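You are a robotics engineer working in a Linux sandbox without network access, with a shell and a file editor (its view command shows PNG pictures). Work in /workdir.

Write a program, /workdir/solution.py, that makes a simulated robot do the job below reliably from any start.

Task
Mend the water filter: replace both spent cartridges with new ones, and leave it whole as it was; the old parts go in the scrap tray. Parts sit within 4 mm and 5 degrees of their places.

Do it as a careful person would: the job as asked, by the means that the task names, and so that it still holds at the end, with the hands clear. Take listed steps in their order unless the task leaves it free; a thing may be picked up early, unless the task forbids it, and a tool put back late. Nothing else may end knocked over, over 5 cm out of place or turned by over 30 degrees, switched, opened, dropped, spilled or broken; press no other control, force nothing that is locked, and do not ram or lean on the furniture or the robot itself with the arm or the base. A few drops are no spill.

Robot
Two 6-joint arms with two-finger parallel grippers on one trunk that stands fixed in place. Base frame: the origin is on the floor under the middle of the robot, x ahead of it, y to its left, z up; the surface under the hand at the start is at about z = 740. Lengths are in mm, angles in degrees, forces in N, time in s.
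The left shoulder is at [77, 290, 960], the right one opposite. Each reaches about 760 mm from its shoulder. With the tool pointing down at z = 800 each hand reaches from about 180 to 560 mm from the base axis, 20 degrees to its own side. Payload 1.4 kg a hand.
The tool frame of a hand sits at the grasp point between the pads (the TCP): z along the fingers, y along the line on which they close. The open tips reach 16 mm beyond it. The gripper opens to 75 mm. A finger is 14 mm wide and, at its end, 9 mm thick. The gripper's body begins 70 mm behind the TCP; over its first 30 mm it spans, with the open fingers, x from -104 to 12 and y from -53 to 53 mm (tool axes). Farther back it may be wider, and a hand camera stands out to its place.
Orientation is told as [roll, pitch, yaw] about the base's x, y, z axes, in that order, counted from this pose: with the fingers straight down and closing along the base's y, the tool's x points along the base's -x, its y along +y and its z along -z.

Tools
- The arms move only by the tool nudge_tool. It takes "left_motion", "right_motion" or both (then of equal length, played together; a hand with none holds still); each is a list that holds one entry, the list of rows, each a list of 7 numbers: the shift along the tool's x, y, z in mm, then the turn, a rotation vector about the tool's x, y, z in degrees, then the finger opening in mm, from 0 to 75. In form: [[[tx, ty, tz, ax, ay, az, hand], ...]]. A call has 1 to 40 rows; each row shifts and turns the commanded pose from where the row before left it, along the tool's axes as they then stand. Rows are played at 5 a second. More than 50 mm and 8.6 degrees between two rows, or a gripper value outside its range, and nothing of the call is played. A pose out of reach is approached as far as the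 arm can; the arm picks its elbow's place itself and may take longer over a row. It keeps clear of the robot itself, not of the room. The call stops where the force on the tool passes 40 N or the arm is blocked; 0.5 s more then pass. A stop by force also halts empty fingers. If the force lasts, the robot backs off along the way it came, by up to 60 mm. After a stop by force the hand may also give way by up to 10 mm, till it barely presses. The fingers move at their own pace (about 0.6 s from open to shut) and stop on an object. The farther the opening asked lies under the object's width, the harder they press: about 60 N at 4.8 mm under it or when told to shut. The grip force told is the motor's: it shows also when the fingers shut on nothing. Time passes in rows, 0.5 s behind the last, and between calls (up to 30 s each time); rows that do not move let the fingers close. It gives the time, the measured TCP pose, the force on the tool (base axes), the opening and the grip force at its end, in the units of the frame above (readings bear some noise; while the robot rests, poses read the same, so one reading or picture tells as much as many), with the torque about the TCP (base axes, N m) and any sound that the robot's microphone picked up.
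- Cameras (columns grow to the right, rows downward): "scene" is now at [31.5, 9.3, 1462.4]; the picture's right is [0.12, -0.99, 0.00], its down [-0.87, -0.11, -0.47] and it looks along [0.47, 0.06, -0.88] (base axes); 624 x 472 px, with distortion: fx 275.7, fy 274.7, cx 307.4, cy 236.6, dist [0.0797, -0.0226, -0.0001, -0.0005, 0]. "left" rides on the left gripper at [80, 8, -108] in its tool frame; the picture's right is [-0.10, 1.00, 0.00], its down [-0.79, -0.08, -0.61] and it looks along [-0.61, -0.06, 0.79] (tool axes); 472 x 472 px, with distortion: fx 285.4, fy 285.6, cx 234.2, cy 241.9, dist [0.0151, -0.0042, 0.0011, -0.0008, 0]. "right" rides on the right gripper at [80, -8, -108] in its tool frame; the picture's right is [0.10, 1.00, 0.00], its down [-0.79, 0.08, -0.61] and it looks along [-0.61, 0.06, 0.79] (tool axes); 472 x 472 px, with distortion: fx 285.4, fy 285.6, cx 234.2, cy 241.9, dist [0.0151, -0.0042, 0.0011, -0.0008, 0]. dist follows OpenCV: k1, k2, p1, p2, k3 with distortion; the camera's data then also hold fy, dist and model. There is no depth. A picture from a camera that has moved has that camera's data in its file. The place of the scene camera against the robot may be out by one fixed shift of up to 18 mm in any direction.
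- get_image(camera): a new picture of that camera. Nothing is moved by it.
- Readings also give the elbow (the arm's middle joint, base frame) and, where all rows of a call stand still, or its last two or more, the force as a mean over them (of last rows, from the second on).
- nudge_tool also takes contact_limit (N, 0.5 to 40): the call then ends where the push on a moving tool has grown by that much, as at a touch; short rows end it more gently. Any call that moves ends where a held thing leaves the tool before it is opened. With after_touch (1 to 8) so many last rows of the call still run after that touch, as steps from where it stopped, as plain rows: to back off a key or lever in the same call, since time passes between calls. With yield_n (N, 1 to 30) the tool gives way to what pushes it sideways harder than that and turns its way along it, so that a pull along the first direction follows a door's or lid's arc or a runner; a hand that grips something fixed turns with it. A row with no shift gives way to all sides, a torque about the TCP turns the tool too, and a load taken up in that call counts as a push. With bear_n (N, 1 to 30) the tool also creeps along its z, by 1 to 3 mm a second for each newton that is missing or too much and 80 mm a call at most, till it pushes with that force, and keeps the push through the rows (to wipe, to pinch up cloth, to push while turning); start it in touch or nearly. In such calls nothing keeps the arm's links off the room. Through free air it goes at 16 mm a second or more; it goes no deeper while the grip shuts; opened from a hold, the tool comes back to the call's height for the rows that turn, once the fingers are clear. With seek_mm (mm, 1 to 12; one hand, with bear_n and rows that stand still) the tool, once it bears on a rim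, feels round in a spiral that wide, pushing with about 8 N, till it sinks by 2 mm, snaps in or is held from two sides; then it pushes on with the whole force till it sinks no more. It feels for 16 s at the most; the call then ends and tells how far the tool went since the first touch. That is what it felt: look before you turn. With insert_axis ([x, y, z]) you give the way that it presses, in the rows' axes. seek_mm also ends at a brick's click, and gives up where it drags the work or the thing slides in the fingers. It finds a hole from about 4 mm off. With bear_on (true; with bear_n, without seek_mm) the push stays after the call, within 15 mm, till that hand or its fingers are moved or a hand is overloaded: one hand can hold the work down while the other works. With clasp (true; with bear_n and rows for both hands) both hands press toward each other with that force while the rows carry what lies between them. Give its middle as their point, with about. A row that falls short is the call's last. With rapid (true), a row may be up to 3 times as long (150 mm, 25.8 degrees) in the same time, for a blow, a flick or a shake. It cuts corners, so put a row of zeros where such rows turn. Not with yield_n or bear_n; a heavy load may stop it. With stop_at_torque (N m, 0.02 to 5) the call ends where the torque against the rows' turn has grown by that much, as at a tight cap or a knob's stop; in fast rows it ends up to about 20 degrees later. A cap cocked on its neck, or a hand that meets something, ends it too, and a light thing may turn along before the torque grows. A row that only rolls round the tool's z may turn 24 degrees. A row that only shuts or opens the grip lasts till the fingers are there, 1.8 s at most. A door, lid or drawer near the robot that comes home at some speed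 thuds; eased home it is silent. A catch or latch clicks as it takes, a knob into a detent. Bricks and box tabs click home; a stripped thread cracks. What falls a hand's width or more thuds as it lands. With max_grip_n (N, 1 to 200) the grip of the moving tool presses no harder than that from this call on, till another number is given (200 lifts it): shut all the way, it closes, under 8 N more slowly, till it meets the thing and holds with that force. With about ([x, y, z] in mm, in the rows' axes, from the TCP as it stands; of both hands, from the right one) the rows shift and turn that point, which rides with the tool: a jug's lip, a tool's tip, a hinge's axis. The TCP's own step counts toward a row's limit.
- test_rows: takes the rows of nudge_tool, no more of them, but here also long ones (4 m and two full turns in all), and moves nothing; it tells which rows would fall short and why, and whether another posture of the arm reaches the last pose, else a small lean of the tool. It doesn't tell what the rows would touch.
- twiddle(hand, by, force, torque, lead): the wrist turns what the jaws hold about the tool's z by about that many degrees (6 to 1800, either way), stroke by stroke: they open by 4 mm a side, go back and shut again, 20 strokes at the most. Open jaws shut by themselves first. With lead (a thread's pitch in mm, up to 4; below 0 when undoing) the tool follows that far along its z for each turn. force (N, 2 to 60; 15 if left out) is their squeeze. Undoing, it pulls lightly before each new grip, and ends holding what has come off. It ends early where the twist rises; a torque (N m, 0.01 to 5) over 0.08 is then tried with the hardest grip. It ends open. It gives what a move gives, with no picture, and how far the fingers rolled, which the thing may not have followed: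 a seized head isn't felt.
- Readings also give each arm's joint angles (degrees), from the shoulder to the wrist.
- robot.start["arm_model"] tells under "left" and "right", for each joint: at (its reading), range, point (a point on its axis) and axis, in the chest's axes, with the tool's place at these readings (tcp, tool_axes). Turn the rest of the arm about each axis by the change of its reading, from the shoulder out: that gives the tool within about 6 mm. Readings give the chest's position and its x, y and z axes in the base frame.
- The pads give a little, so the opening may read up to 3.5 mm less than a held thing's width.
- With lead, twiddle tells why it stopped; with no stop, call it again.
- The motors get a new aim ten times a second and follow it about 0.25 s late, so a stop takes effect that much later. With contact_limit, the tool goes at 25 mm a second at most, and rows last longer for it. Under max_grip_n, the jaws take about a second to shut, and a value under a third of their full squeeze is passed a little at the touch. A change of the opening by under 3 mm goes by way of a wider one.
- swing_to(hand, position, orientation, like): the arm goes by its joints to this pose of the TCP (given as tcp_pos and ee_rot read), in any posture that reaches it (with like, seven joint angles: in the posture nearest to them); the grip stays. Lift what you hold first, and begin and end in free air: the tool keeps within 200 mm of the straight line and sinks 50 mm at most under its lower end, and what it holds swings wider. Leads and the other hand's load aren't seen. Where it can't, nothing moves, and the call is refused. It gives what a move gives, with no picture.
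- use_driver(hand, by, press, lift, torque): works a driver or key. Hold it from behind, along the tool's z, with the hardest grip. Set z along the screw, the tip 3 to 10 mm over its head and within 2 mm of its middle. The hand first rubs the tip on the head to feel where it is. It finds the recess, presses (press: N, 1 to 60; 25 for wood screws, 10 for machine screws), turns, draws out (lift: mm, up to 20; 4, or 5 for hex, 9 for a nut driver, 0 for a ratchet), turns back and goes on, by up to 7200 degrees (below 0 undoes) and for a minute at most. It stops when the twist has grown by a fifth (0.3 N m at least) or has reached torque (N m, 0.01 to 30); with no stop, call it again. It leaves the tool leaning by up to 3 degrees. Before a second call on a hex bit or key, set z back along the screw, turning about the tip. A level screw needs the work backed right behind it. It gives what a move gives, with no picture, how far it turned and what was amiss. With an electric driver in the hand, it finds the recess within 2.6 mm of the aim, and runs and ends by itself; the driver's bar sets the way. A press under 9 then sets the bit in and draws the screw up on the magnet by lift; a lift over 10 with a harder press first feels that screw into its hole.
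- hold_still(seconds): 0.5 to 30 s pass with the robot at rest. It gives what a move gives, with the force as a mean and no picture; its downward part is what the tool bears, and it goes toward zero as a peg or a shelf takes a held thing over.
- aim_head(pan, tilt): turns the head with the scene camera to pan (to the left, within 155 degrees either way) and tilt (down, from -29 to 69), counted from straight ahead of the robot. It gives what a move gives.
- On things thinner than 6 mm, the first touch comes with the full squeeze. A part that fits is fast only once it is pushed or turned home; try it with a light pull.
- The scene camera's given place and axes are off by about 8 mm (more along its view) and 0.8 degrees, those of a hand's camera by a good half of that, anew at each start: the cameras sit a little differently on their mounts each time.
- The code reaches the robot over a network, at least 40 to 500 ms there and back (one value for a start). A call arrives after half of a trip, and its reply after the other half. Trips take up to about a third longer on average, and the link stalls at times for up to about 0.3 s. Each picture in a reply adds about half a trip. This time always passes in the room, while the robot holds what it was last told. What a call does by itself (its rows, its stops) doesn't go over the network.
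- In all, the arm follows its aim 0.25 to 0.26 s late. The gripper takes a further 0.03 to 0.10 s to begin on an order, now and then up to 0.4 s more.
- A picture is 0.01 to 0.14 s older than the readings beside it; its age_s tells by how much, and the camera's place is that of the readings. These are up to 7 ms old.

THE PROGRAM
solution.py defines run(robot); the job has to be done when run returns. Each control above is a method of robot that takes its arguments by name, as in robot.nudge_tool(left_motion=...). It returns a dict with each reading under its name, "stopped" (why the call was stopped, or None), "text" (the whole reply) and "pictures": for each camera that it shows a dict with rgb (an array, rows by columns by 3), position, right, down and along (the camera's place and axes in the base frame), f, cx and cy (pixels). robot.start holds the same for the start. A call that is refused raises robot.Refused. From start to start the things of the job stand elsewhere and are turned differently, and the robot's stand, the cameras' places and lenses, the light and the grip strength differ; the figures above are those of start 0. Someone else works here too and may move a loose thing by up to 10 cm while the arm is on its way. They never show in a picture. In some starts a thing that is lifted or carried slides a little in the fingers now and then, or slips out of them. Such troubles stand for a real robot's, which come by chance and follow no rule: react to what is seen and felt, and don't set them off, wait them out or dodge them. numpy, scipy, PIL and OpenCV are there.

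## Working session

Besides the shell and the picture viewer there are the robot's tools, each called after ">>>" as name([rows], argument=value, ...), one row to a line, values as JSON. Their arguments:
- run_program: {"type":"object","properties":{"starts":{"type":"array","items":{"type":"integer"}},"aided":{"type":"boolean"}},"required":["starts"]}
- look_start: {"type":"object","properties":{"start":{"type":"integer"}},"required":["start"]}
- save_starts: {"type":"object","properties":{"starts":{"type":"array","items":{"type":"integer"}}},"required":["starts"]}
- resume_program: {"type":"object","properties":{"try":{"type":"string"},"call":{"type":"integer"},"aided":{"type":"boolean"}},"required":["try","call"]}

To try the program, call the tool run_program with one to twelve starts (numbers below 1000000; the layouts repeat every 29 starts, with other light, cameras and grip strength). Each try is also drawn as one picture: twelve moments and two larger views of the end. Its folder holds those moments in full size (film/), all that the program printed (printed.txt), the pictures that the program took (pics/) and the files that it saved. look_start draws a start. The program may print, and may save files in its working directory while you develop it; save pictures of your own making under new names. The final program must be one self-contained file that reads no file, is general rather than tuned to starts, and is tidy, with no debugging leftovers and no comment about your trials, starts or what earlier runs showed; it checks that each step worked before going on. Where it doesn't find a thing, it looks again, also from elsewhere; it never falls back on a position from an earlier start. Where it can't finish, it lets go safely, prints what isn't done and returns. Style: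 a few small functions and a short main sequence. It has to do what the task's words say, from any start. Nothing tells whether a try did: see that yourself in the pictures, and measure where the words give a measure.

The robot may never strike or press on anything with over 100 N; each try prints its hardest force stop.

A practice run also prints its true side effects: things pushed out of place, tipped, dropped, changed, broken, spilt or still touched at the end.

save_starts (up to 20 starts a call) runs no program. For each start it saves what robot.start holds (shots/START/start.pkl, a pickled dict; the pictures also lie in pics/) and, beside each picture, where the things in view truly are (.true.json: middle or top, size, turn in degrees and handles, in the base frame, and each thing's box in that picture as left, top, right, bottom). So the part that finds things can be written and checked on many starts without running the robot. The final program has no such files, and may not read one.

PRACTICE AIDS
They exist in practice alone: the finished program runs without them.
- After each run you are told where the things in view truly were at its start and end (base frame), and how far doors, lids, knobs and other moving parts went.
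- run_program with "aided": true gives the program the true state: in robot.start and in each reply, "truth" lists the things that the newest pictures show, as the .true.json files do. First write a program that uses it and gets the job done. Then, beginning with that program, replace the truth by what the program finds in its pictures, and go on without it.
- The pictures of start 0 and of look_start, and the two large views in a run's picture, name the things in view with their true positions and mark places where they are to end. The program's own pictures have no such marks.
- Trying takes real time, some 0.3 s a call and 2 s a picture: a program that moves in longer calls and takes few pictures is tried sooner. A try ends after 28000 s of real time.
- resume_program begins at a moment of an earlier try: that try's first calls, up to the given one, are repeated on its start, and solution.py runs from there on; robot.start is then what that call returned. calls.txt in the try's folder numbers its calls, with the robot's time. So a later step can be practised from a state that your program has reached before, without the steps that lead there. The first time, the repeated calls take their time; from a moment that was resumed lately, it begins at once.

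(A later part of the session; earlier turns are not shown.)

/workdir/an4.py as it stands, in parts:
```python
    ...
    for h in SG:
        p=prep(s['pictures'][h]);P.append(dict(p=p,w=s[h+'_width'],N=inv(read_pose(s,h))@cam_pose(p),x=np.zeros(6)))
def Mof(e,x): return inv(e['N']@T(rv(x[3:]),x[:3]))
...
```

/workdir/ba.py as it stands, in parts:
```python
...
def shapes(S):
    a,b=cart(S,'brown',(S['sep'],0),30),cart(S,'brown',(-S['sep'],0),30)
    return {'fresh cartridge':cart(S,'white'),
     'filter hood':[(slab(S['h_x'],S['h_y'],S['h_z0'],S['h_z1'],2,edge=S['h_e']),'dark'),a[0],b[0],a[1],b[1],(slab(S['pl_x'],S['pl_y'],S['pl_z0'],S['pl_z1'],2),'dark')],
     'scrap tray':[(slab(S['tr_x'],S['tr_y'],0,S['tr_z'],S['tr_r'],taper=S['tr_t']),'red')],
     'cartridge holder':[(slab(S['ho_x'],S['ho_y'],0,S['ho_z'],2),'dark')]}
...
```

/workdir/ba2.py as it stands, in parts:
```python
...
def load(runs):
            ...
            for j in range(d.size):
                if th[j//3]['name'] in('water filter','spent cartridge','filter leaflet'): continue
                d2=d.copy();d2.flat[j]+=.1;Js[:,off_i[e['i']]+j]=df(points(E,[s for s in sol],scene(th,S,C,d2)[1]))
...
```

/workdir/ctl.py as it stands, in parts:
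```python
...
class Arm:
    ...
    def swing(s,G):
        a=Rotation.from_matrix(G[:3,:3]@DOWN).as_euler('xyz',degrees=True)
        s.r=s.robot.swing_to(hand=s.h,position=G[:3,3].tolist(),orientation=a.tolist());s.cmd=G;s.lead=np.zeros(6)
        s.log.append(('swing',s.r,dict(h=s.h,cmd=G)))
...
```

View /workdir/v/a.png

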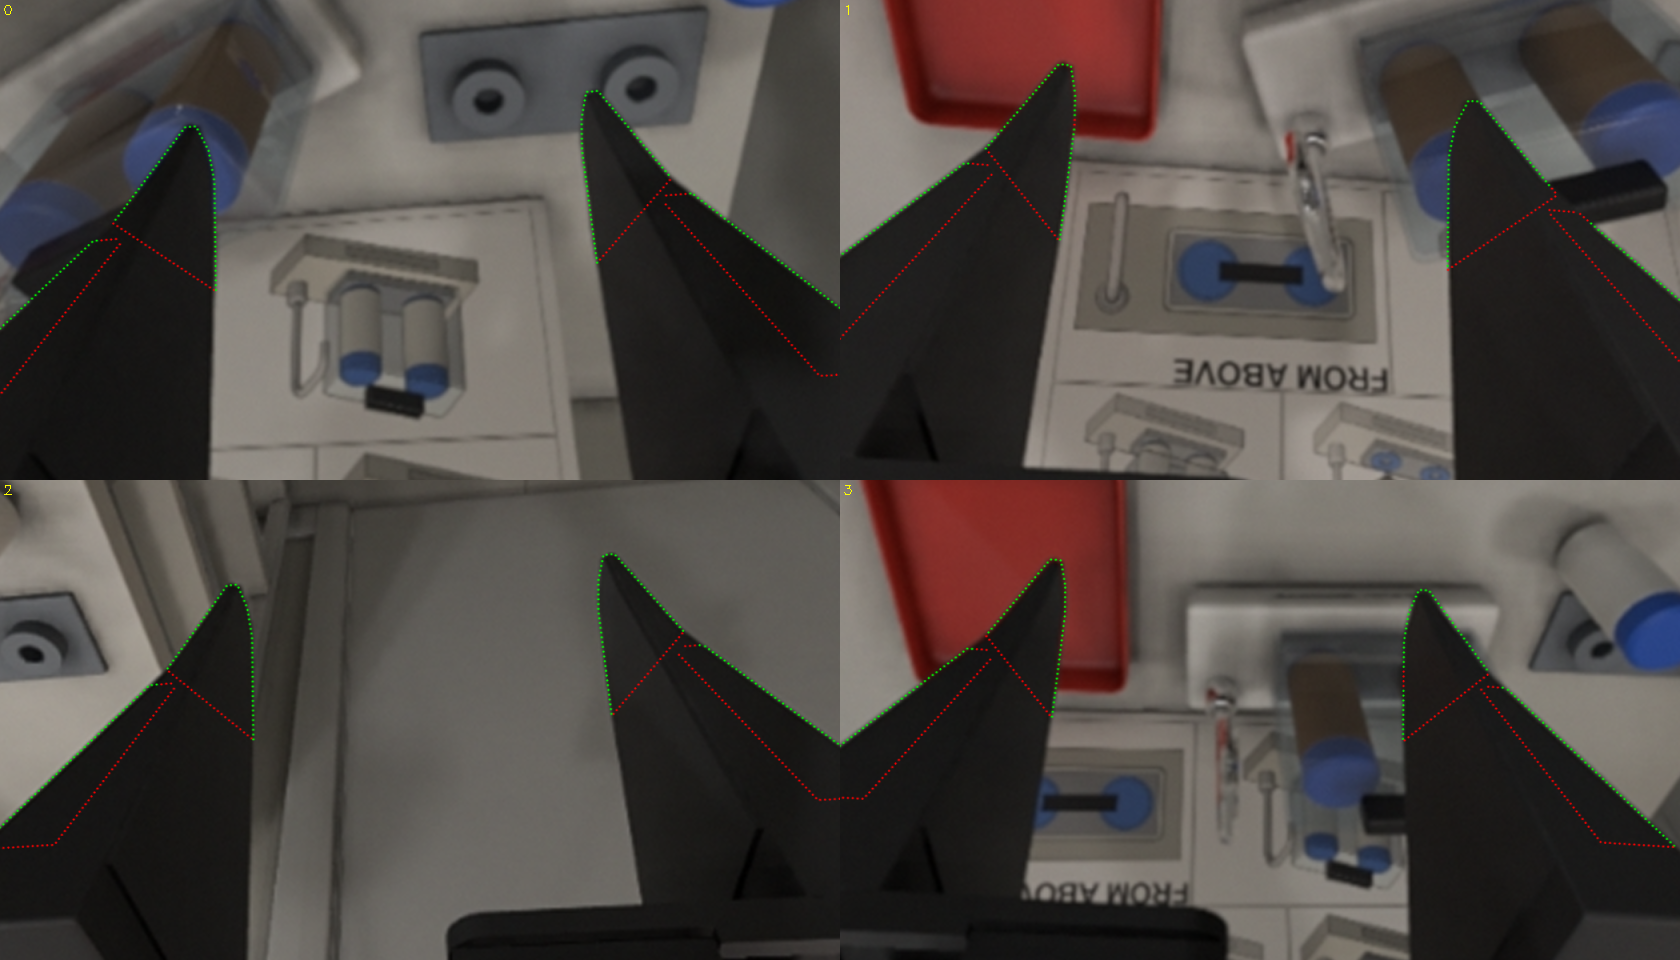

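```bash
cd /workdir; mkdir -p src
cat > src/p1.py <<'E'
"""Replace the two spent cartridges of the water filter and put its hood back.

The hand cameras fit outline models of the parts; one Kalman filter turns these
fits into the places of the parts and into a calibration of the two arms.
Lengths are in mm, angles in degrees, forces in N; poses are 4 x 4 matrices.
"""
import itertools

import cv2
import numpy as np
from numpy.linalg import inv, norm
from scipy.spatial.transform import Rotation

TABLE = 740.0
UP = np.array([0.0, 0.0, 1.0])
SIDES = {"left": 1, "right": -1}


class Trouble(Exception):
    """A step did not work."""


# ---------------------------------------------------------------- geometry

def turn(x=0.0, y=0.0, z=0.0):
    """The pose that turns by this rotation vector."""
    pose = np.eye(4)
    pose[:3, :3] = cv2.Rodrigues(np.radians([x, y, z]))[0]
    return pose


def shift(x=0.0, y=0.0, z=0.0):
    pose = np.eye(4)
    pose[:3, 3] = x, y, z
    return pose


def from_six(six):
    return shift(*six[:3]) @ turn(*six[3:])


def to_six(pose):
    """The shift and the rotation vector of a pose."""
    return np.r_[pose[:3, 3], np.degrees(cv2.Rodrigues(pose[:3, :3].copy())[0].ravel())]


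def apply(pose, points):
    return np.asarray(points) @ pose[:3, :3].T + pose[:3, 3]


def bearing(vector):
    return np.degrees(np.arctan2(vector[1], vector[0]))


def lean(pose):
    """The angle between a pose's z axis and the vertical."""
    return np.degrees(np.arccos(np.clip(pose[2, 2], -1, 1)))


def between(start, end, step=35.0, angle=6.0):
    """Poses along the straight way from start to end, without the start."""
    way, spin = end[:3, 3] - start[:3, 3], to_six(inv(start) @ end)[3:]
    count = int(max(1, np.ceil(norm(way) / step), np.ceil(norm(spin) / angle)))
    return [shift(*way * k / count) @ start @ turn(*spin * k / count) for k in range(1, count + 1)]


# -------------------------------------------------------------- kinematics

DOWN = np.diag([-1.0, 1.0, -1.0, 1.0])
WRIST = np.array([-44.0, 0.0, -166.3])
LOWEST = np.array([-148.0, -88.0, 30.0, -88.0, 2.0, -118.0])
HIGHEST = np.array([173.0, 118.0, 175.0, 88.0, 178.0, 118.0])


def tool_at(point, heading, tilt):
    """A tool pose with level jaws whose fingers are tilted from straight down toward the heading."""
    return shift(*point) @ turn(z=heading) @ turn(y=-tilt) @ DOWN


def shoulder(side):
    return np.array([60.0, 300.0 * SIDES[side], 960.0])


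def chain(side, q):
    """The tool's pose at these joint angles, and a point on and the axis of each joint."""
    sign = SIDES[side]
    links = [shoulder(side), (20, 0, 0), (0, 0, 264), (245, 0, 60), (0, 0, -74), (0, 0, 0)]
    axes = np.array([(0, 0, -sign), (0, 1, 0), (0, 1, 0), (0, 1, 0), (sign, 0, 0), (0, 0, sign)], float)
    pose, points = np.eye(4), []
    for k, angle in enumerate(q - np.array([0, 0, 90, 90, 90, 0])):
        pose = pose @ shift(*links[k]) @ turn(*axes[k] * angle)
        points.append(pose[:3, 3])
        axes[k] = pose[:3, :3] @ axes[k]
    return pose @ DOWN @ shift(*-WRIST), np.array(points), axes


def angles(side, pose):
    """The joint angles for a tool pose; beyond reach the elbow comes out straight."""
    sign = SIDES[side]
    x, y, z = apply(pose, WRIST) - shoulder(side)
    swing = bearing((x, y))
    local = turn(z=-swing) @ pose @ DOWN
    pitch = np.arctan2(local[0, 2], local[2, 2])
    out, up = np.hypot(x, y) - 20 + 74 * np.sin(pitch), z + 74 * np.cos(pitch)
    upper, fore = 264.0, np.hypot(245, 60)
    bend = np.arccos(np.clip((out ** 2 + up ** 2 - upper ** 2 - fore ** 2) / (2 * upper * fore), -1, 1))
    lift = np.arctan2(out, up) - np.arctan2(fore * np.sin(bend), upper + fore * np.cos(bend))
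    elbow = bend + np.arctan2(60, 245)
    aside, roll = np.arcsin(np.clip(-local[1, 2], -1, 1)), np.arctan2(local[1, 0], local[1, 1])
    return np.r_[-sign * swing, np.degrees([lift, elbow, pitch - lift - elbow + np.pi, np.pi / 2 + sign * aside, sign * roll])]


def levers(side, q, point):
    """The torque on each joint, in N m, for each N along x, y and z at a point of the tool."""
    pose, points, axes = chain(side, q)
    return np.cross(axes, apply(pose, point) - points) / 1000


def read_tool(reply, side):
    roll, pitch, yaw = reply[side + "_ee_rot"]
    return shift(*reply[side + "_tcp_pos"]) @ turn(z=yaw) @ turn(y=pitch) @ turn(x=roll) @ DOWN


E
cat > src/p2.py <<'E'
# ------------------------------------------------------------------ shapes
# A shape is a list of convex solids, the nearer ones first: (corners, colour).

def lathe(*rings, x=0.0, count=40):
    around = (np.arange(count) + 0.5) * 2 * np.pi / count
    return np.vstack([np.c_[x + r * np.cos(around), r * np.sin(around), np.full(count, z)] for r, z in rings])


def slab(length, width, bottom, top, radius, x=0.0, taper=0.0):
    corners = lathe((radius - taper, bottom), (radius, top), count=16)
    corners[:, :2] += np.sign(corners[:, :2]) * (length / 2 - radius, width / 2 - radius) + (x, 0)
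    return corners


def moved(pose, shape):
    return [(apply(pose, corners), colour) for corners, colour in shape]


def cartridge(colour):
    """Cap and body, from the tip of the spigot up."""
    return [(lathe((21.6, 92.1), (21.6, 106.7), (19.3, 109)), "blue"), (lathe((21.6, 16.3), (21.6, 92.1)), colour)]


def fingers(opening):
    """The parts of the fingers whose outlines a hand's own camera sees."""
    tip = [(8, 0, 13.8), (8, 2.2, 13.8), (0.8, 0, 15.6), (0.8, 1.2, 15.6), (-5.2, 0, 13.7),
           (8, 7.2, -13.7), (8, 1, -13.7), (-21, 0.5, -2.2)]
    flank = [(8, 9.1, -17.7), (8, 22.8, -50.7), (8, 12, -50.7), (8, 4, -17.7)]
    return [((np.array(part) + (0, opening / 2, 0)) * (1, side, 1), "dark") for part in (tip, flank) for side in (1, -1)]


SOCKETS = [shift(37, 0, 30), shift(-37, 0, 30)]
HOOD_SEAT = shift(z=30)
HANDLE = [(slab(59, 13, 120.8, 138.2, 2), "dark")]
PLINTH = [(slab(127, 52, 30.2, 39.8, 2), "dark")]
TRAY = [(slab(141, 171, 0, 29, 13.5, taper=2.6), "red")]
HOLDER = [(slab(151, 71, 0, 5, 2), "dark")]

# ---------------------------------------------------------------- pictures

CONTRAST = {"blue": (-1, 0, 1), "red": (1, -1, 0), "brown": (1, 0, -1), "dark": (-0.33, -0.34, -0.33),
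            "white": (0.33, 0.34, 0.33), "clear": (0.33, 0.34, 0.33)}


def camera_pose(picture):
    pose = shift(*picture["position"])
    pose[:3, :3] = Rotation.from_matrix(np.c_[picture["right"], picture["down"], picture["along"]]).as_matrix()
    return pose


class View:
    """A picture with its colours scaled so that the table is about 1, 1, 1."""

    def __init__(self, camera, picture):
        self.camera, self.picture = camera, picture
        self.told = camera_pose(picture)
        self.focal = np.array([picture["f"], picture.get("fy", picture["f"])])
        self.centre = np.array([picture["cx"], picture["cy"]])
        self.dist = np.array(picture.get("dist", np.zeros(5)), float)
        rgb = picture["rgb"].astype(np.float32)
        light = rgb.mean(2)
        self.image = cv2.GaussianBlur(rgb / np.median(rgb[light >= np.percentile(light, 60)], 0), (0, 0), 0.7)
        self.hidden = np.zeros(light.shape, np.uint8)

    def project(self, points):
        """The pixels of points in the camera's frame."""
        flat = points[..., :2] / np.maximum(points[..., 2:], 5)
        square = np.minimum((flat ** 2).sum(-1, keepdims=True), 2.5)
        k1, k2, p1, p2 = self.dist[:4]
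        skew = np.array([p2, p1])
        bent = flat * (1 + k1 * square + k2 * square ** 2 + 2 * (flat @ skew)[..., None]) + square * skew
        return bent * self.focal + self.centre

    def ray(self, pixel):
        lens = np.array([[self.focal[0], 0, self.centre[0]], [0, self.focal[1], self.centre[1]], [0, 0, 1]])
        ray = np.r_[cv2.undistortPoints(np.array([[pixel]], float), lens, self.dist).ravel(), 1]
        return ray / norm(ray)

    def sample(self, image, pixels, outside=None):
        """The image's values at an n x m array of pixels."""
        border = cv2.BORDER_REPLICATE if outside is None else cv2.BORDER_CONSTANT
        return cv2.remap(image, pixels.astype(np.float32), None, cv2.INTER_LINEAR, borderMode=border, borderValue=outside or 0)

    def paint(self, mask, points):
        """Mark the outline of a convex solid, with a little rim, in a mask."""
        if points[:, 2].min() > 15:
            hull = cv2.convexHull(np.clip(self.project(points), -2000, 2000).round().astype(np.int32))
            cv2.fillConvexPoly(mask, hull, 1)
            cv2.polylines(mask, [hull], True, 1, 5)


def outline(view, pose, shape, hidden):
    """The visible outline of a shape posed in the camera's frame: points on it, normals and their solids."""
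    hidden, found = hidden.copy(), [(np.zeros((0, 3)), np.zeros((0, 2)), np.zeros(0, int))]
    for index, (corners, colour) in enumerate(shape):
        points = apply(pose, corners)
        if points[:, 2].min() < 15:
            continue
        flat = points[:, :2] / points[:, 2:] * view.focal
        ring = cv2.convexHull(flat.astype(np.float32), returnPoints=False).ravel()
        ring = np.r_[ring, ring[0]]
        length = np.r_[0, np.cumsum(norm(np.diff(flat[ring], axis=0), axis=1))]
        along = np.arange(1, length[-1], max(3, length[-1] / 250))
        edge = np.searchsorted(length, along) - 1
        first, second = ring[edge], ring[edge + 1]
        part = (along - length[edge]) / (length[edge + 1] - length[edge])
        part = part * points[first, 2] / (part * points[first, 2] + (1 - part) * points[second, 2])
        spots = corners[first] + (corners[second] - corners[first]) * part[:, None]
        normals = (flat[second] - flat[first])[:, ::-1] * (1, -1)
        free = view.sample(hidden, view.project(apply(pose, spots))[None], outside=1)[0] == 0
        found.append((spots[free], normals[free] / norm(normals[free], axis=1)[:, None], np.full(free.sum(), index)))
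        if colour != "clear":
            view.paint(hidden, points)
    return [np.concatenate(column) for column in zip(*found)]


def edges(view, pixels, normals, colours, reach):
    """How far out along each normal the picture's edge of that colour lies, and how plain it is (0 to 1)."""
    steps = np.arange(-reach - 1, reach + 1.01, 0.5)
    profile = view.sample(view.image, pixels[:, None] + normals[:, None] * steps[:, None])
    profile = np.einsum("nsc,nc->ns", profile, np.array([CONTRAST[colour] for colour in colours]))
    slope = profile[:, :-2] - profile[:, 2:]
    slope = np.where(np.isin(colours, ("white", "clear"))[:, None], np.abs(slope), slope)
    before, here, after, steps = slope[:, :-2], slope[:, 1:-1], slope[:, 2:], steps[2:-2]
    peaks = np.where((here >= before) & (here > after), here, 0)
    best = np.arange(len(pixels)), np.argmax(peaks * np.exp(-0.7 * (steps / reach) ** 2), 1)
    bend = np.minimum(before[best] - 2 * here[best] + after[best], -1e-6)
    offsets = steps[best[1]] + np.clip(0.25 * (before[best] - after[best]) / bend, -0.5, 0.5)
    return offsets, np.clip((peaks[best] - 0.008) / 0.025, 0, 1)


def fit(view, guess, shape, doubt, hidden, reaches=(6, 4, 2.5, 2)):
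    """Snap a shape onto the picture's edges, from a guess with the covariance doubt.

    Gives the step from the guess, what the picture alone says of that step (information
    matrix and vector), and for each solid how many outline points showed and how many agree.
    """
    step, firm = np.zeros(6), inv(doubt + np.eye(6) * 1e-4)
    for reach in reaches:
        pose = guess @ from_six(step)
        spots, normals, solids = outline(view, pose, shape, hidden)
        if len(spots) < 12:
            return step, np.zeros((6, 6)), np.zeros(6), np.zeros(len(shape)), np.zeros(len(shape))
        pixels = view.project(apply(pose, spots))
        offsets, plain = edges(view, pixels, normals, [shape[k][1] for k in solids], reach)
        tried = [view.project(apply(guess @ from_six(step + small), spots)) for small in np.eye(6) * 0.1]
        slopes = ((np.array(tried) - pixels) * normals).sum(-1).T * 10
        target = offsets + slopes @ step
        for width in (reach, 0.3 * reach, 0.3 * reach, 0.3 * reach):
            weights = plain / (1 + ((target - slopes @ step) / width) ** 2) / (0.5 * reach) ** 2
            information, vector = (slopes.T * weights) @ slopes, (slopes.T * weights) @ target
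            step = np.linalg.solve(information + firm, vector)
    agree = (np.abs(target - slopes @ step) < 1) & (plain > 0.3)
    return step, information, vector, np.bincount(solids, minlength=len(shape)), np.bincount(solids, agree, len(shape))


E
cat > src/p3.py <<'E'
# --------------------------------------------------------------------- map

class Map:
    """A Kalman filter over six numbers for each name: the errors of the arms and cameras, the poses of things."""

    def __init__(self, start):
        self.first, self.slot, self.carrier, self.mount = {}, {}, {}, {}
        self.mean, self.cov = np.zeros(0), np.zeros((0, 0))
        self.put("scene", (12, 12, 15, 0.8, 0.8, 0.8))
        for side in SIDES:
            self.mount[side] = inv(read_tool(start, side)) @ camera_pose(start["pictures"][side])
            self.put(side + " camera", (3.5, 3.5, 6, 0.3, 0.3, 0.3))
            self.put(side + " foot", (5, 5, 3, 0.25, 0.25, 0.3), turn(y=-0.85))
            self.put(side + " joints", (0.4, 0.5, 0.6, 2, 2.5, 2))
            self.put(side + " sag", (0.01, 1, 1.5, 2.5, 4, 2), mean=(0, 0.3, 0.5, 2, 6, 0))
            self.put(side + " play", np.zeros(6))
            self.put(side + " fingers", np.zeros(6), carrier=side)

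    def put(self, name, spread, pose=np.eye(4), carrier=None, mean=0):
        """Begin anew with a name; the pose of a carried thing counts from the tool."""
        if name not in self.slot:
            self.slot[name] = np.arange(6) + len(self.mean)
            self.mean, self.cov = np.pad(self.mean, (0, 6)), np.pad(self.cov, (0, 6))
        slot = self.slot[name]
        self.first[name], self.carrier[name], self.mean[slot] = pose, carrier, mean
        self.cov[slot], self.cov[:, slot] = 0, 0
        self.loosen(name, spread)

    def loosen(self, name, spread):
        self.cov[self.slot[name], self.slot[name]] += np.square(spread)

    def pose(self, name):
        return self.first[name] @ from_six(self.mean[self.slot[name]])

    def foot(self, side):
        return shift(*shoulder(side)) @ self.pose(side + " foot") @ shift(*-shoulder(side))

    def joint_errors(self, side, q):
        droop = -levers(side, q, (-35, 0, -95))[:, 2]
        return self.mean[self.slot[side + " joints"]] + self.mean[self.slot[side + " sag"]] * droop

    def tool(self, side, q):
        """Where the tool truly is when the joints read q."""
        return self.foot(side) @ chain(side, q + self.joint_errors(side, q))[0]

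    def reading(self, side, pose):
        """What the joints read when the tool truly is at this pose."""
        q = angles(side, inv(self.foot(side)) @ pose)
        return q - self.joint_errors(side, q)

    def eye(self, view, carrier=None):
        """The pose of a view's camera: in the room, or from the tool that carries it."""
        side = view.camera
        if side == "scene":
            return view.told @ self.pose("scene")
        mount = self.mount[side] @ self.pose(side + " camera")
        if carrier:
            return mount
        return self.tool(side, angles(side, view.told @ inv(self.mount[side]))) @ self.pose(side + " play") @ mount

    def expect(self, view, name):
        """The pose of a thing in a view, and how it changes with each number of the map."""
        def seen():
            return inv(self.eye(view, self.carrier[name])) @ self.pose(name)

        pose, slopes = seen(), np.zeros((6, len(self.mean)))
        for key in self.slot:
            if key == name or key.startswith(view.camera):
                for index in self.slot[key]:
                    self.mean[index] += 0.05
                    slopes[:, index] = to_six(inv(pose) @ seen()) / 0.05
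                    self.mean[index] -= 0.05
        return pose, slopes

    def learn(self, slopes, information, vector):
        """Take in a fit; it is never trusted beyond the small errors of the shapes."""
        soften = inv(np.eye(6) + information * np.square([0.25, 0.25, 0.25, 0.15, 0.15, 0.15]))
        gain = self.cov @ slopes.T @ inv(np.eye(6) + soften @ information @ slopes @ self.cov @ slopes.T) @ soften
        self.mean = self.mean + gain @ vector
        self.cov = self.cov - gain @ information @ slopes @ self.cov
        self.cov = (self.cov + self.cov.T) / 2


E
cat > src/p4.py <<'E'
# -------------------------------------------------------------------- arms

FRICTION = np.array([0.3, 1.0, 1.0, 0.8, 0.6, 0.6])
FINE = np.array([0.1, 0.12, 0.15, 0.25, 0.25, 0.3])
STIFFNESS = np.radians([80, 80, 80, 10, 10, 10])


class Arm:
    """Moves a tool to true poses. Each joint's command leads its aim by what friction and load hold back."""

    def __init__(self, robot, world_map, side):
        self.robot, self.map, self.side = robot, world_map, side
        self.reply, self.opening = robot.start, 75.0
        self.command, self.lead = read_tool(robot.start, side), np.zeros(6)

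    def joints(self):
        return angles(self.side, read_tool(self.reply, self.side))

    def pose(self):
        return self.map.tool(self.side, self.joints())

    def width(self):
        return self.reply[self.side + "_width"]

    def send(self, aims, rest=1, **options):
        """Command these joint angles one after the other."""
        rows = []
        for q in aims:
            for pose in between(self.command, chain(self.side, q)[0], 48, 8.4):
                rows.append([*to_six(inv(self.command) @ pose).tolist(), self.opening])
                self.command = pose
        rows += [[0.0] * 6 + [self.opening]] * rest
        for k in range(0, len(rows), 40):
            self.reply = self.robot.nudge_tool(**{self.side + "_motion": [rows[k:k + 40]]}, **options)

    def move(self, *poses, step=35.0):
        """Go in straight lines through these poses."""
        q, aims = self.joints(), []
        for start, end in zip((self.pose(),) + poses, poses):
            for pose in between(start, end, step):
                goal = self.map.reading(self.side, pose)
                going = np.abs(goal - q) > FINE
                self.lead, q = np.where(going, np.sign(goal - q) * FRICTION, self.lead), np.where(going, goal, q)
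                aims.append(goal + self.lead)
        self.send(aims)

    def settle(self, pose, within=1.2, point=(0, 0, 0)):
        """Correct until a point of the tool is that near to where the pose has it."""
        goal = self.map.reading(self.side, pose)
        for _ in range(8):
            miss = inv(pose) @ self.pose()
            if norm(apply(miss, point) - point) < within and norm(to_six(miss)[3:]) < 0.6 * within:
                break
            error = goal - self.joints()
            push = np.where(error * self.lead > 0, np.abs(self.lead) + 0.8 * np.abs(error), 0)
            self.lead = np.where(np.abs(error) > FINE * within * 0.8, np.sign(error) * np.maximum(push, 0.7 * FRICTION), self.lead)
            self.send([goal + self.lead])

    def jaws(self, opening, force=200):
        self.opening = float(opening)
        self.send([], rest=3, max_grip_n=force)


E
cat > dev.py <<'E'
import sys;sys.path.insert(0,'/workdir')
from lib import *
import pickle
np.set_printoptions(precision=1,suppress=True,linewidth=200)
class Rec:
    def __init__(s,robot,verbose=True): s.r=robot;s.start=robot.start;s.Refused=robot.Refused;s.log=[('start',{},robot.start)];s.truth={};s.verbose=verbose
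    def __getattr__(s,n):
        def f(**k):
            r=getattr(s.r,n)(**k);s.log.append((n,k,r))
            ex={a:b for a,b in r.items() if a not in s.start and 'allow' not in a and 'mean' not in a and a not in('taken','truth')}
            if (r['stopped'] or ex) and s.verbose: print('   !!',len(s.log)-1,r['stopped'],ex)
            return r
        return f
    def save(s): pickle.dump(s.log,open('log.pkl','wb'))
def true_pose(t):
    n=t['name'];c=np.array(t['centre'])
    if n.endswith('cartridge'): return shift(*c-[0,0,54.5])
    if n=='filter hood': return shift(*c-[0,0,69.5])@turn(z=t['yaw'])
    return shift(c[0],c[1],740)@turn(z=t['yaw'])
def draw(view,items,scale=2):
    im=cv2.resize(view.picture['rgb'][...,::-1],None,fx=scale,fy=scale,interpolation=cv2.INTER_CUBIC)
    for pose,shape,hid in items:
        sp,n,so=outline(view,pose,shape,hid)
        if not len(sp): continue
        px=view.project(apply(pose,sp));off,w=edges(view,px,n,[shape[k][1] for k in so],2)
        for q,o,ww in zip(px,off,w): cv2.circle(im,tuple(((q+.5)*scale*16-8).astype(int)),12,(0,255,0) if ww>.3 and abs(o)<1 else (0,0,255),-1,cv2.LINE_AA,4)
    return im
def gripmask(m,view,w):
    inv_eye=inv(m.eye(view,view.camera))
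    fing=np.array([(8,0,14),(8,2,14),(0,0,16),(-5,0,14),(8,23,-52),(8,23,-70),(8,2,-70),(-80,3,-62)],float)
    for s in(1,-1): view.paint(view.hidden,apply(inv_eye,(fing+(0,w/2,0))*(1,s,1)))
    view.hidden[350:]=1
def see(m,view,name,shape,reaches=(6,4,2.5,2),hid=None,need=.5):
    hid=view.hidden if hid is None else hid
    Z,H=m.expect(view,name);step,L,v,n,a=fit(view,Z,shape,H@m.cov@H.T*4+np.diag([1,1,1,.2,.2,.2]),hid,reaches)
    ok=a.sum()>need*n.sum() and a.sum()>20
    if ok: m.learn(H,L,v)
    print('  see',view.camera,name,'ok' if ok else 'FAIL',step,a.astype(int),n)
    return (Z@from_six(step),shape,hid)
def snap(rob,m,arm):
    v=View(arm.side,rob.get_image(camera=arm.side)['pictures'][arm.side]);m.put(arm.side+' play',(.4,.4,.4,.12,.12,.12));return v
FULL=moved(HOOD_SEAT,HANDLE)+[s for k in(0,1) for S in SOCKETS for s in moved(S,cartridge('brown'))[k:k+1]]+PLINTH
WIDE=(25,18,12,8,5,3,2,2)
def boot(robot):
    rob=Rec(robot);m=Map(robot.start);A={h:Arm(rob,m,h) for h in SIDES};th=robot.start['truth']
    g=lambda n:[t for t in th if t['name']==n]
    m.put('filter',(.5,.5,.2,.1,.1,.5),inv(HOOD_SEAT)@true_pose(g('filter hood')[0]));m.put('tray',(.5,.5,.2,.1,.1,.5),true_pose(g('scrap tray')[0]))
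    for h in SIDES:
        v=View(h,robot.start['pictures'][h]);see(m,v,h+' fingers',fingers(75),WIDE,need=.4)
    return rob,m,A,g
E
cat > build.sh <<'E'
cat src/p[0-9]*.py > lib.py
E
sh build.sh
cat > solution.py <<'E'
import sys;sys.path.insert(0,'/workdir')
from dev import *
def run(robot):
  rob,m,A,g=boot(robot);L,R=A['left'],A['right']
  try:
    L.move(tool_at([280,330,1010],0,15));F=m.pose('filter');c=F[:3,3];az=bearing(F[:3,1])
    def look(a,shape=FULL,re=(6,4,2.5,2)):
        v=snap(rob,m,a);gripmask(m,v,a.width());see(m,v,'filter',shape,re);return v
    for d,a,t in(([-90,-100,260],30,10),([-70,0,250],-10,15),([-30,0,230],az,30)):
        R.move(tool_at(c+d,a,t));look(R,re=WIDE)
    F=m.pose('filter');G=tool_at(apply(F,[0,0,165]),az,32)@shift(z=-7)
    R.move(shift(z=30)@G);R.settle(shift(z=30)@G);look(R)
    R.move(G,step=10);R.settle(G);look(R);R.jaws(0);print('width',R.width(),R.reply['right_finger_force'],to_six(inv(G)@R.pose()));look(R)
    for z in(5,15,40,80,125):
        R.move(shift(z=z)@G,step=10);print(z,to_six(inv(shift(z=z)@G)@R.pose()),R.reply['right_wrist_force'],R.width());snap(rob,m,R)
    snap(rob,m,L);rob.get_image(camera='scene')
    t=m.pose('tray')[:3,3];P=tool_at([t[0]-20,t[1]-170,740+135],-15,32)@shift(z=-7)
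    R.move(shift(z=150)@P);snap(rob,m,R);R.move(shift(z=10)@P);R.settle(shift(z=10)@P);snap(rob,m,R);R.move(shift(z=-4)@P,step=5);snap(rob,m,R)
    print(to_six(inv(P)@R.pose()),R.reply['right_wrist_force']);R.jaws(75);snap(rob,m,R);R.move(shift(-20,0,50)@P);snap(rob,m,R);R.move(shift(-40,0,100)@P@turn(y=-25));snap(rob,m,R)
    R.move(tool_at(c+[-80,-30,240],0,15));look(R,FULL[1:])
  finally: rob.save()
E
python -c "
from dev import *
s=pickle.load(open('shots/9/start.pkl','rb'))
for h in SIDES: print(angles(h,read_tool(s,h)),s[h+'_joint angles'],to_six(inv(chain(h,angles(h,read_tool(s,h)))[0])@read_tool(s,h)))
m=Map(s)
import time;t=time.time()
for h in SIDES:
    v=View(h,s['pictures'][h]);see(m,v,h+' fingers',fingers(75),WIDE,need=.4);print(to_six(m.pose(h+' camera')))
print(time.time()-t)"
```

```text
[29.2 12.5 89.7 77.5 90.6 30.3] [29.2, 12.6, 0.0, 89.7, 77.4, 90.6, 30.3] [0. 0. 0. 0. 0. 0.]
[31.  15.2 86.5 78.1 90.2 30.5] [31.0, 15.2, 0.0, 86.6, 78.0, 90.3, 30.5] [-0.  0.  0.  0.  0.  0.]
  see left left fingers ok [ 2.2 -4.1 -5.6  0.8 -0.2 -0.2] [39 39 36 37] [55 57 83 84]
[ 3.5 -1.5  5.5  0.2  0.3  0.5]
  see right right fingers ok [-1.9 -0.3  6.7 -0.3 -0.3  0.2] [36 37 29 29] [51 51 68 69]
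[ 0.7  3.2 -6.4  0.2 -0.1 -0.3]
0.2014305591583252
```

```bash
cd /workdir && ls -la . src runs && cat src/p1.py
```

```text
.:
total 280
drwxr-xr-x  9 agent agent   4096 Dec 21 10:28 .
drwxr-xr-x 22 root  root    4096 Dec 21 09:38 ..
drwxr-xr-x  2 agent agent   4096 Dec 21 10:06 __pycache__
-rw-r--r--  1 agent agent    913 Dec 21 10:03 an1.py
-rw-r--r--  1 agent agent   2135 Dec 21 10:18 an2.py
-rw-r--r--  1 agent agent   1494 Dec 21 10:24 an3.py
-rw-r--r--  1 agent agent   2329 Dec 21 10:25 an4.py
-rw-r--r--  1 agent agent   3076 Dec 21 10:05 ba.py
-rw-r--r--  1 agent agent 162016 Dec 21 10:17 ba2.pkl
-rw-r--r--  1 agent agent   3048 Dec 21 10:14 ba2.py
-rw-r--r--  1 agent agent     28 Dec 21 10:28 build.sh
-rw-r--r--  1 agent agent   2274 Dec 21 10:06 ctl.py
-rw-r--r--  1 agent agent   2894 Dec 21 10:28 dev.py
-rw-r--r--  1 agent agent   2898 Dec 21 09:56 kin.py
-rw-r--r--  1 agent agent  19286 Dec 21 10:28 lib.py
-rw-r--r--  1 agent agent    887 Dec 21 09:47 mont.py
drwxr-xr-x  2 agent agent   4096 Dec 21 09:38 pics
drwxr-xr-x  9 agent agent   4096 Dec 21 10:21 runs
drwxr-xr-x 31 agent agent   4096 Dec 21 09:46 shots
-rw-r--r--  1 agent agent    482 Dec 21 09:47 show_truth.py
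-rw-r--r--  1 agent agent   1451 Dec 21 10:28 solution.py
drwxr-xr-x  2 agent agent   4096 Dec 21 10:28 src
drwxr-xr-x  3 agent agent   4096 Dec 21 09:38 start0
drwxr-xr-x  2 agent agent   4096 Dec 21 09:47 v
-rw-r--r--  1 agent agent   4175 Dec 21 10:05 vis.py

runs:
total 36
drwxr-xr-x 9 agent agent 4096 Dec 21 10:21 .
drwxr-xr-x 9 agent agent 4096 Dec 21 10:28 ..
drwxr-xr-x 4 agent agent 4096 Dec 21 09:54 003_start0
drwxr-xr-x 4 agent agent 4096 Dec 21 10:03 004_start16
drwxr-xr-x 4 agent agent 4096 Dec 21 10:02 004_start9
drwxr-xr-x 4 agent agent 4096 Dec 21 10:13 005_start10
drwxr-xr-x 4 agent agent 4096 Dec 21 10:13 005_start13
drwxr-xr-x 4 agent agent 4096 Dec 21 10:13 005_start24
drwxr-xr-x 4 agent agent 4096 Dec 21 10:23 006_start13

src:
total 36
drwxr-xr-x 2 agent agent 4096 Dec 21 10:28 .
drwxr-xr-x 9 agent agent 4096 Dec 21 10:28 ..
-rw-r--r-- 1 agent agent 4347 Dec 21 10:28 p1.py
-rw-r--r-- 1 agent agent 8204 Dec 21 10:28 p2.py
-rw-r--r-- 1 agent agent 3994 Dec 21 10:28 p3.py
-rw-r--r-- 1 agent agent 2741 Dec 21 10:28 p4.py
"""Replace the two spent cartridges of the water filter and put its hood back.

The hand cameras fit outline models of the parts; one Kalman filter turns these
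fits into the places of the parts and into a calibration of the two arms.
Lengths are in mm, angles in degrees, forces in N; poses are 4 x 4 matrices.
"""
import itertools

import cv2
import numpy as np
from numpy.linalg import inv, norm
from scipy.spatial.transform import Rotation

TABLE = 740.0
UP = np.array([0.0, 0.0, 1.0])
SIDES = {"left": 1, "right": -1}


class Trouble(Exception):
    """A step did not work."""


# ---------------------------------------------------------------- geometry

def turn(x=0.0, y=0.0, z=0.0):
    """The pose that turns by this rotation vector."""
    pose = np.eye(4)
    pose[:3, :3] = cv2.Rodrigues(np.radians([x, y, z]))[0]
    return pose


def shift(x=0.0, y=0.0, z=0.0):
    pose = np.eye(4)
    pose[:3, 3] = x, y, z
    return pose


def from_six(six):
    return shift(*six[:3]) @ turn(*six[3:])


def to_six(pose):
    """The shift and the rotation vector of a pose."""
    return np.r_[pose[:3, 3], np.degrees(cv2.Rodrigues(pose[:3, :3].copy())[0].ravel())]


def apply(pose, points):
    return np.asarray(points) @ pose[:3, :3].T + pose[:3, 3]


def bearing(vector):
    return np.degrees(np.arctan2(vector[1], vector[0]))


def lean(pose):
    """The angle between a pose's z axis and the vertical."""
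    return np.degrees(np.arccos(np.clip(pose[2, 2], -1, 1)))


def between(start, end, step=35.0, angle=6.0):
    """Poses along the straight way from start to end, without the start."""
    way, spin = end[:3, 3] - start[:3, 3], to_six(inv(start) @ end)[3:]
    count = int(max(1, np.ceil(norm(way) / step), np.ceil(norm(spin) / angle)))
    return [shift(*way * k / count) @ start @ turn(*spin * k / count) for k in range(1, count + 1)]


# -------------------------------------------------------------- kinematics

DOWN = np.diag([-1.0, 1.0, -1.0, 1.0])
WRIST = np.array([-44.0, 0.0, -166.3])
LOWEST = np.array([-148.0, -88.0, 30.0, -88.0, 2.0, -118.0])
HIGHEST = np.array([173.0, 118.0, 175.0, 88.0, 178.0, 118.0])


def tool_at(point, heading, tilt):
    """A tool pose with level jaws whose fingers are tilted from straight down toward the heading."""
    return shift(*point) @ turn(z=heading) @ turn(y=-tilt) @ DOWN


def shoulder(side):
    return np.array([60.0, 300.0 * SIDES[side], 960.0])


def chain(side, q):
    """The tool's pose at these joint angles, and a point on and the axis of each joint."""
    sign = SIDES[side]
    links = [shoulder(side), (20, 0, 0), (0, 0, 264), (245, 0, 60), (0, 0, -74), (0, 0, 0)]
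    axes = np.array([(0, 0, -sign), (0, 1, 0), (0, 1, 0), (0, 1, 0), (sign, 0, 0), (0, 0, sign)], float)
    pose, points = np.eye(4), []
    for k, angle in enumerate(q - np.array([0, 0, 90, 90, 90, 0])):
        pose = pose @ shift(*links[k]) @ turn(*axes[k] * angle)
        points.append(pose[:3, 3])
        axes[k] = pose[:3, :3] @ axes[k]
    return pose @ DOWN @ shift(*-WRIST), np.array(points), axes


def angles(side, pose):
    """The joint angles for a tool pose; beyond reach the elbow comes out straight."""
    sign = SIDES[side]
    x, y, z = apply(pose, WRIST) - shoulder(side)
    swing = bearing((x, y))
    local = turn(z=-swing) @ pose @ DOWN
    pitch = np.arctan2(local[0, 2], local[2, 2])
    out, up = np.hypot(x, y) - 20 + 74 * np.sin(pitch), z + 74 * np.cos(pitch)
    upper, fore = 264.0, np.hypot(245, 60)
    bend = np.arccos(np.clip((out ** 2 + up ** 2 - upper ** 2 - fore ** 2) / (2 * upper * fore), -1, 1))
    lift = np.arctan2(out, up) - np.arctan2(fore * np.sin(bend), upper + fore * np.cos(bend))
    elbow = bend + np.arctan2(60, 245)
    aside, roll = np.arcsin(np.clip(-local[1, 2], -1, 1)), np.arctan2(local[1, 0], local[1, 1])
    return np.r_[-sign * swing, np.degrees([lift, elbow, pitch - lift - elbow + np.pi, np.pi / 2 + sign * aside, sign * roll])]


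def levers(side, q, point):
    """The torque on each joint, in N m, for each N along x, y and z at a point of the tool."""
    pose, points, axes = chain(side, q)
    return np.cross(axes, apply(pose, point) - points) / 1000


def read_tool(reply, side):
    roll, pitch, yaw = reply[side + "_ee_rot"]
    return shift(*reply[side + "_tcp_pos"]) @ turn(z=yaw) @ turn(y=pitch) @ turn(x=roll) @ DOWN
```

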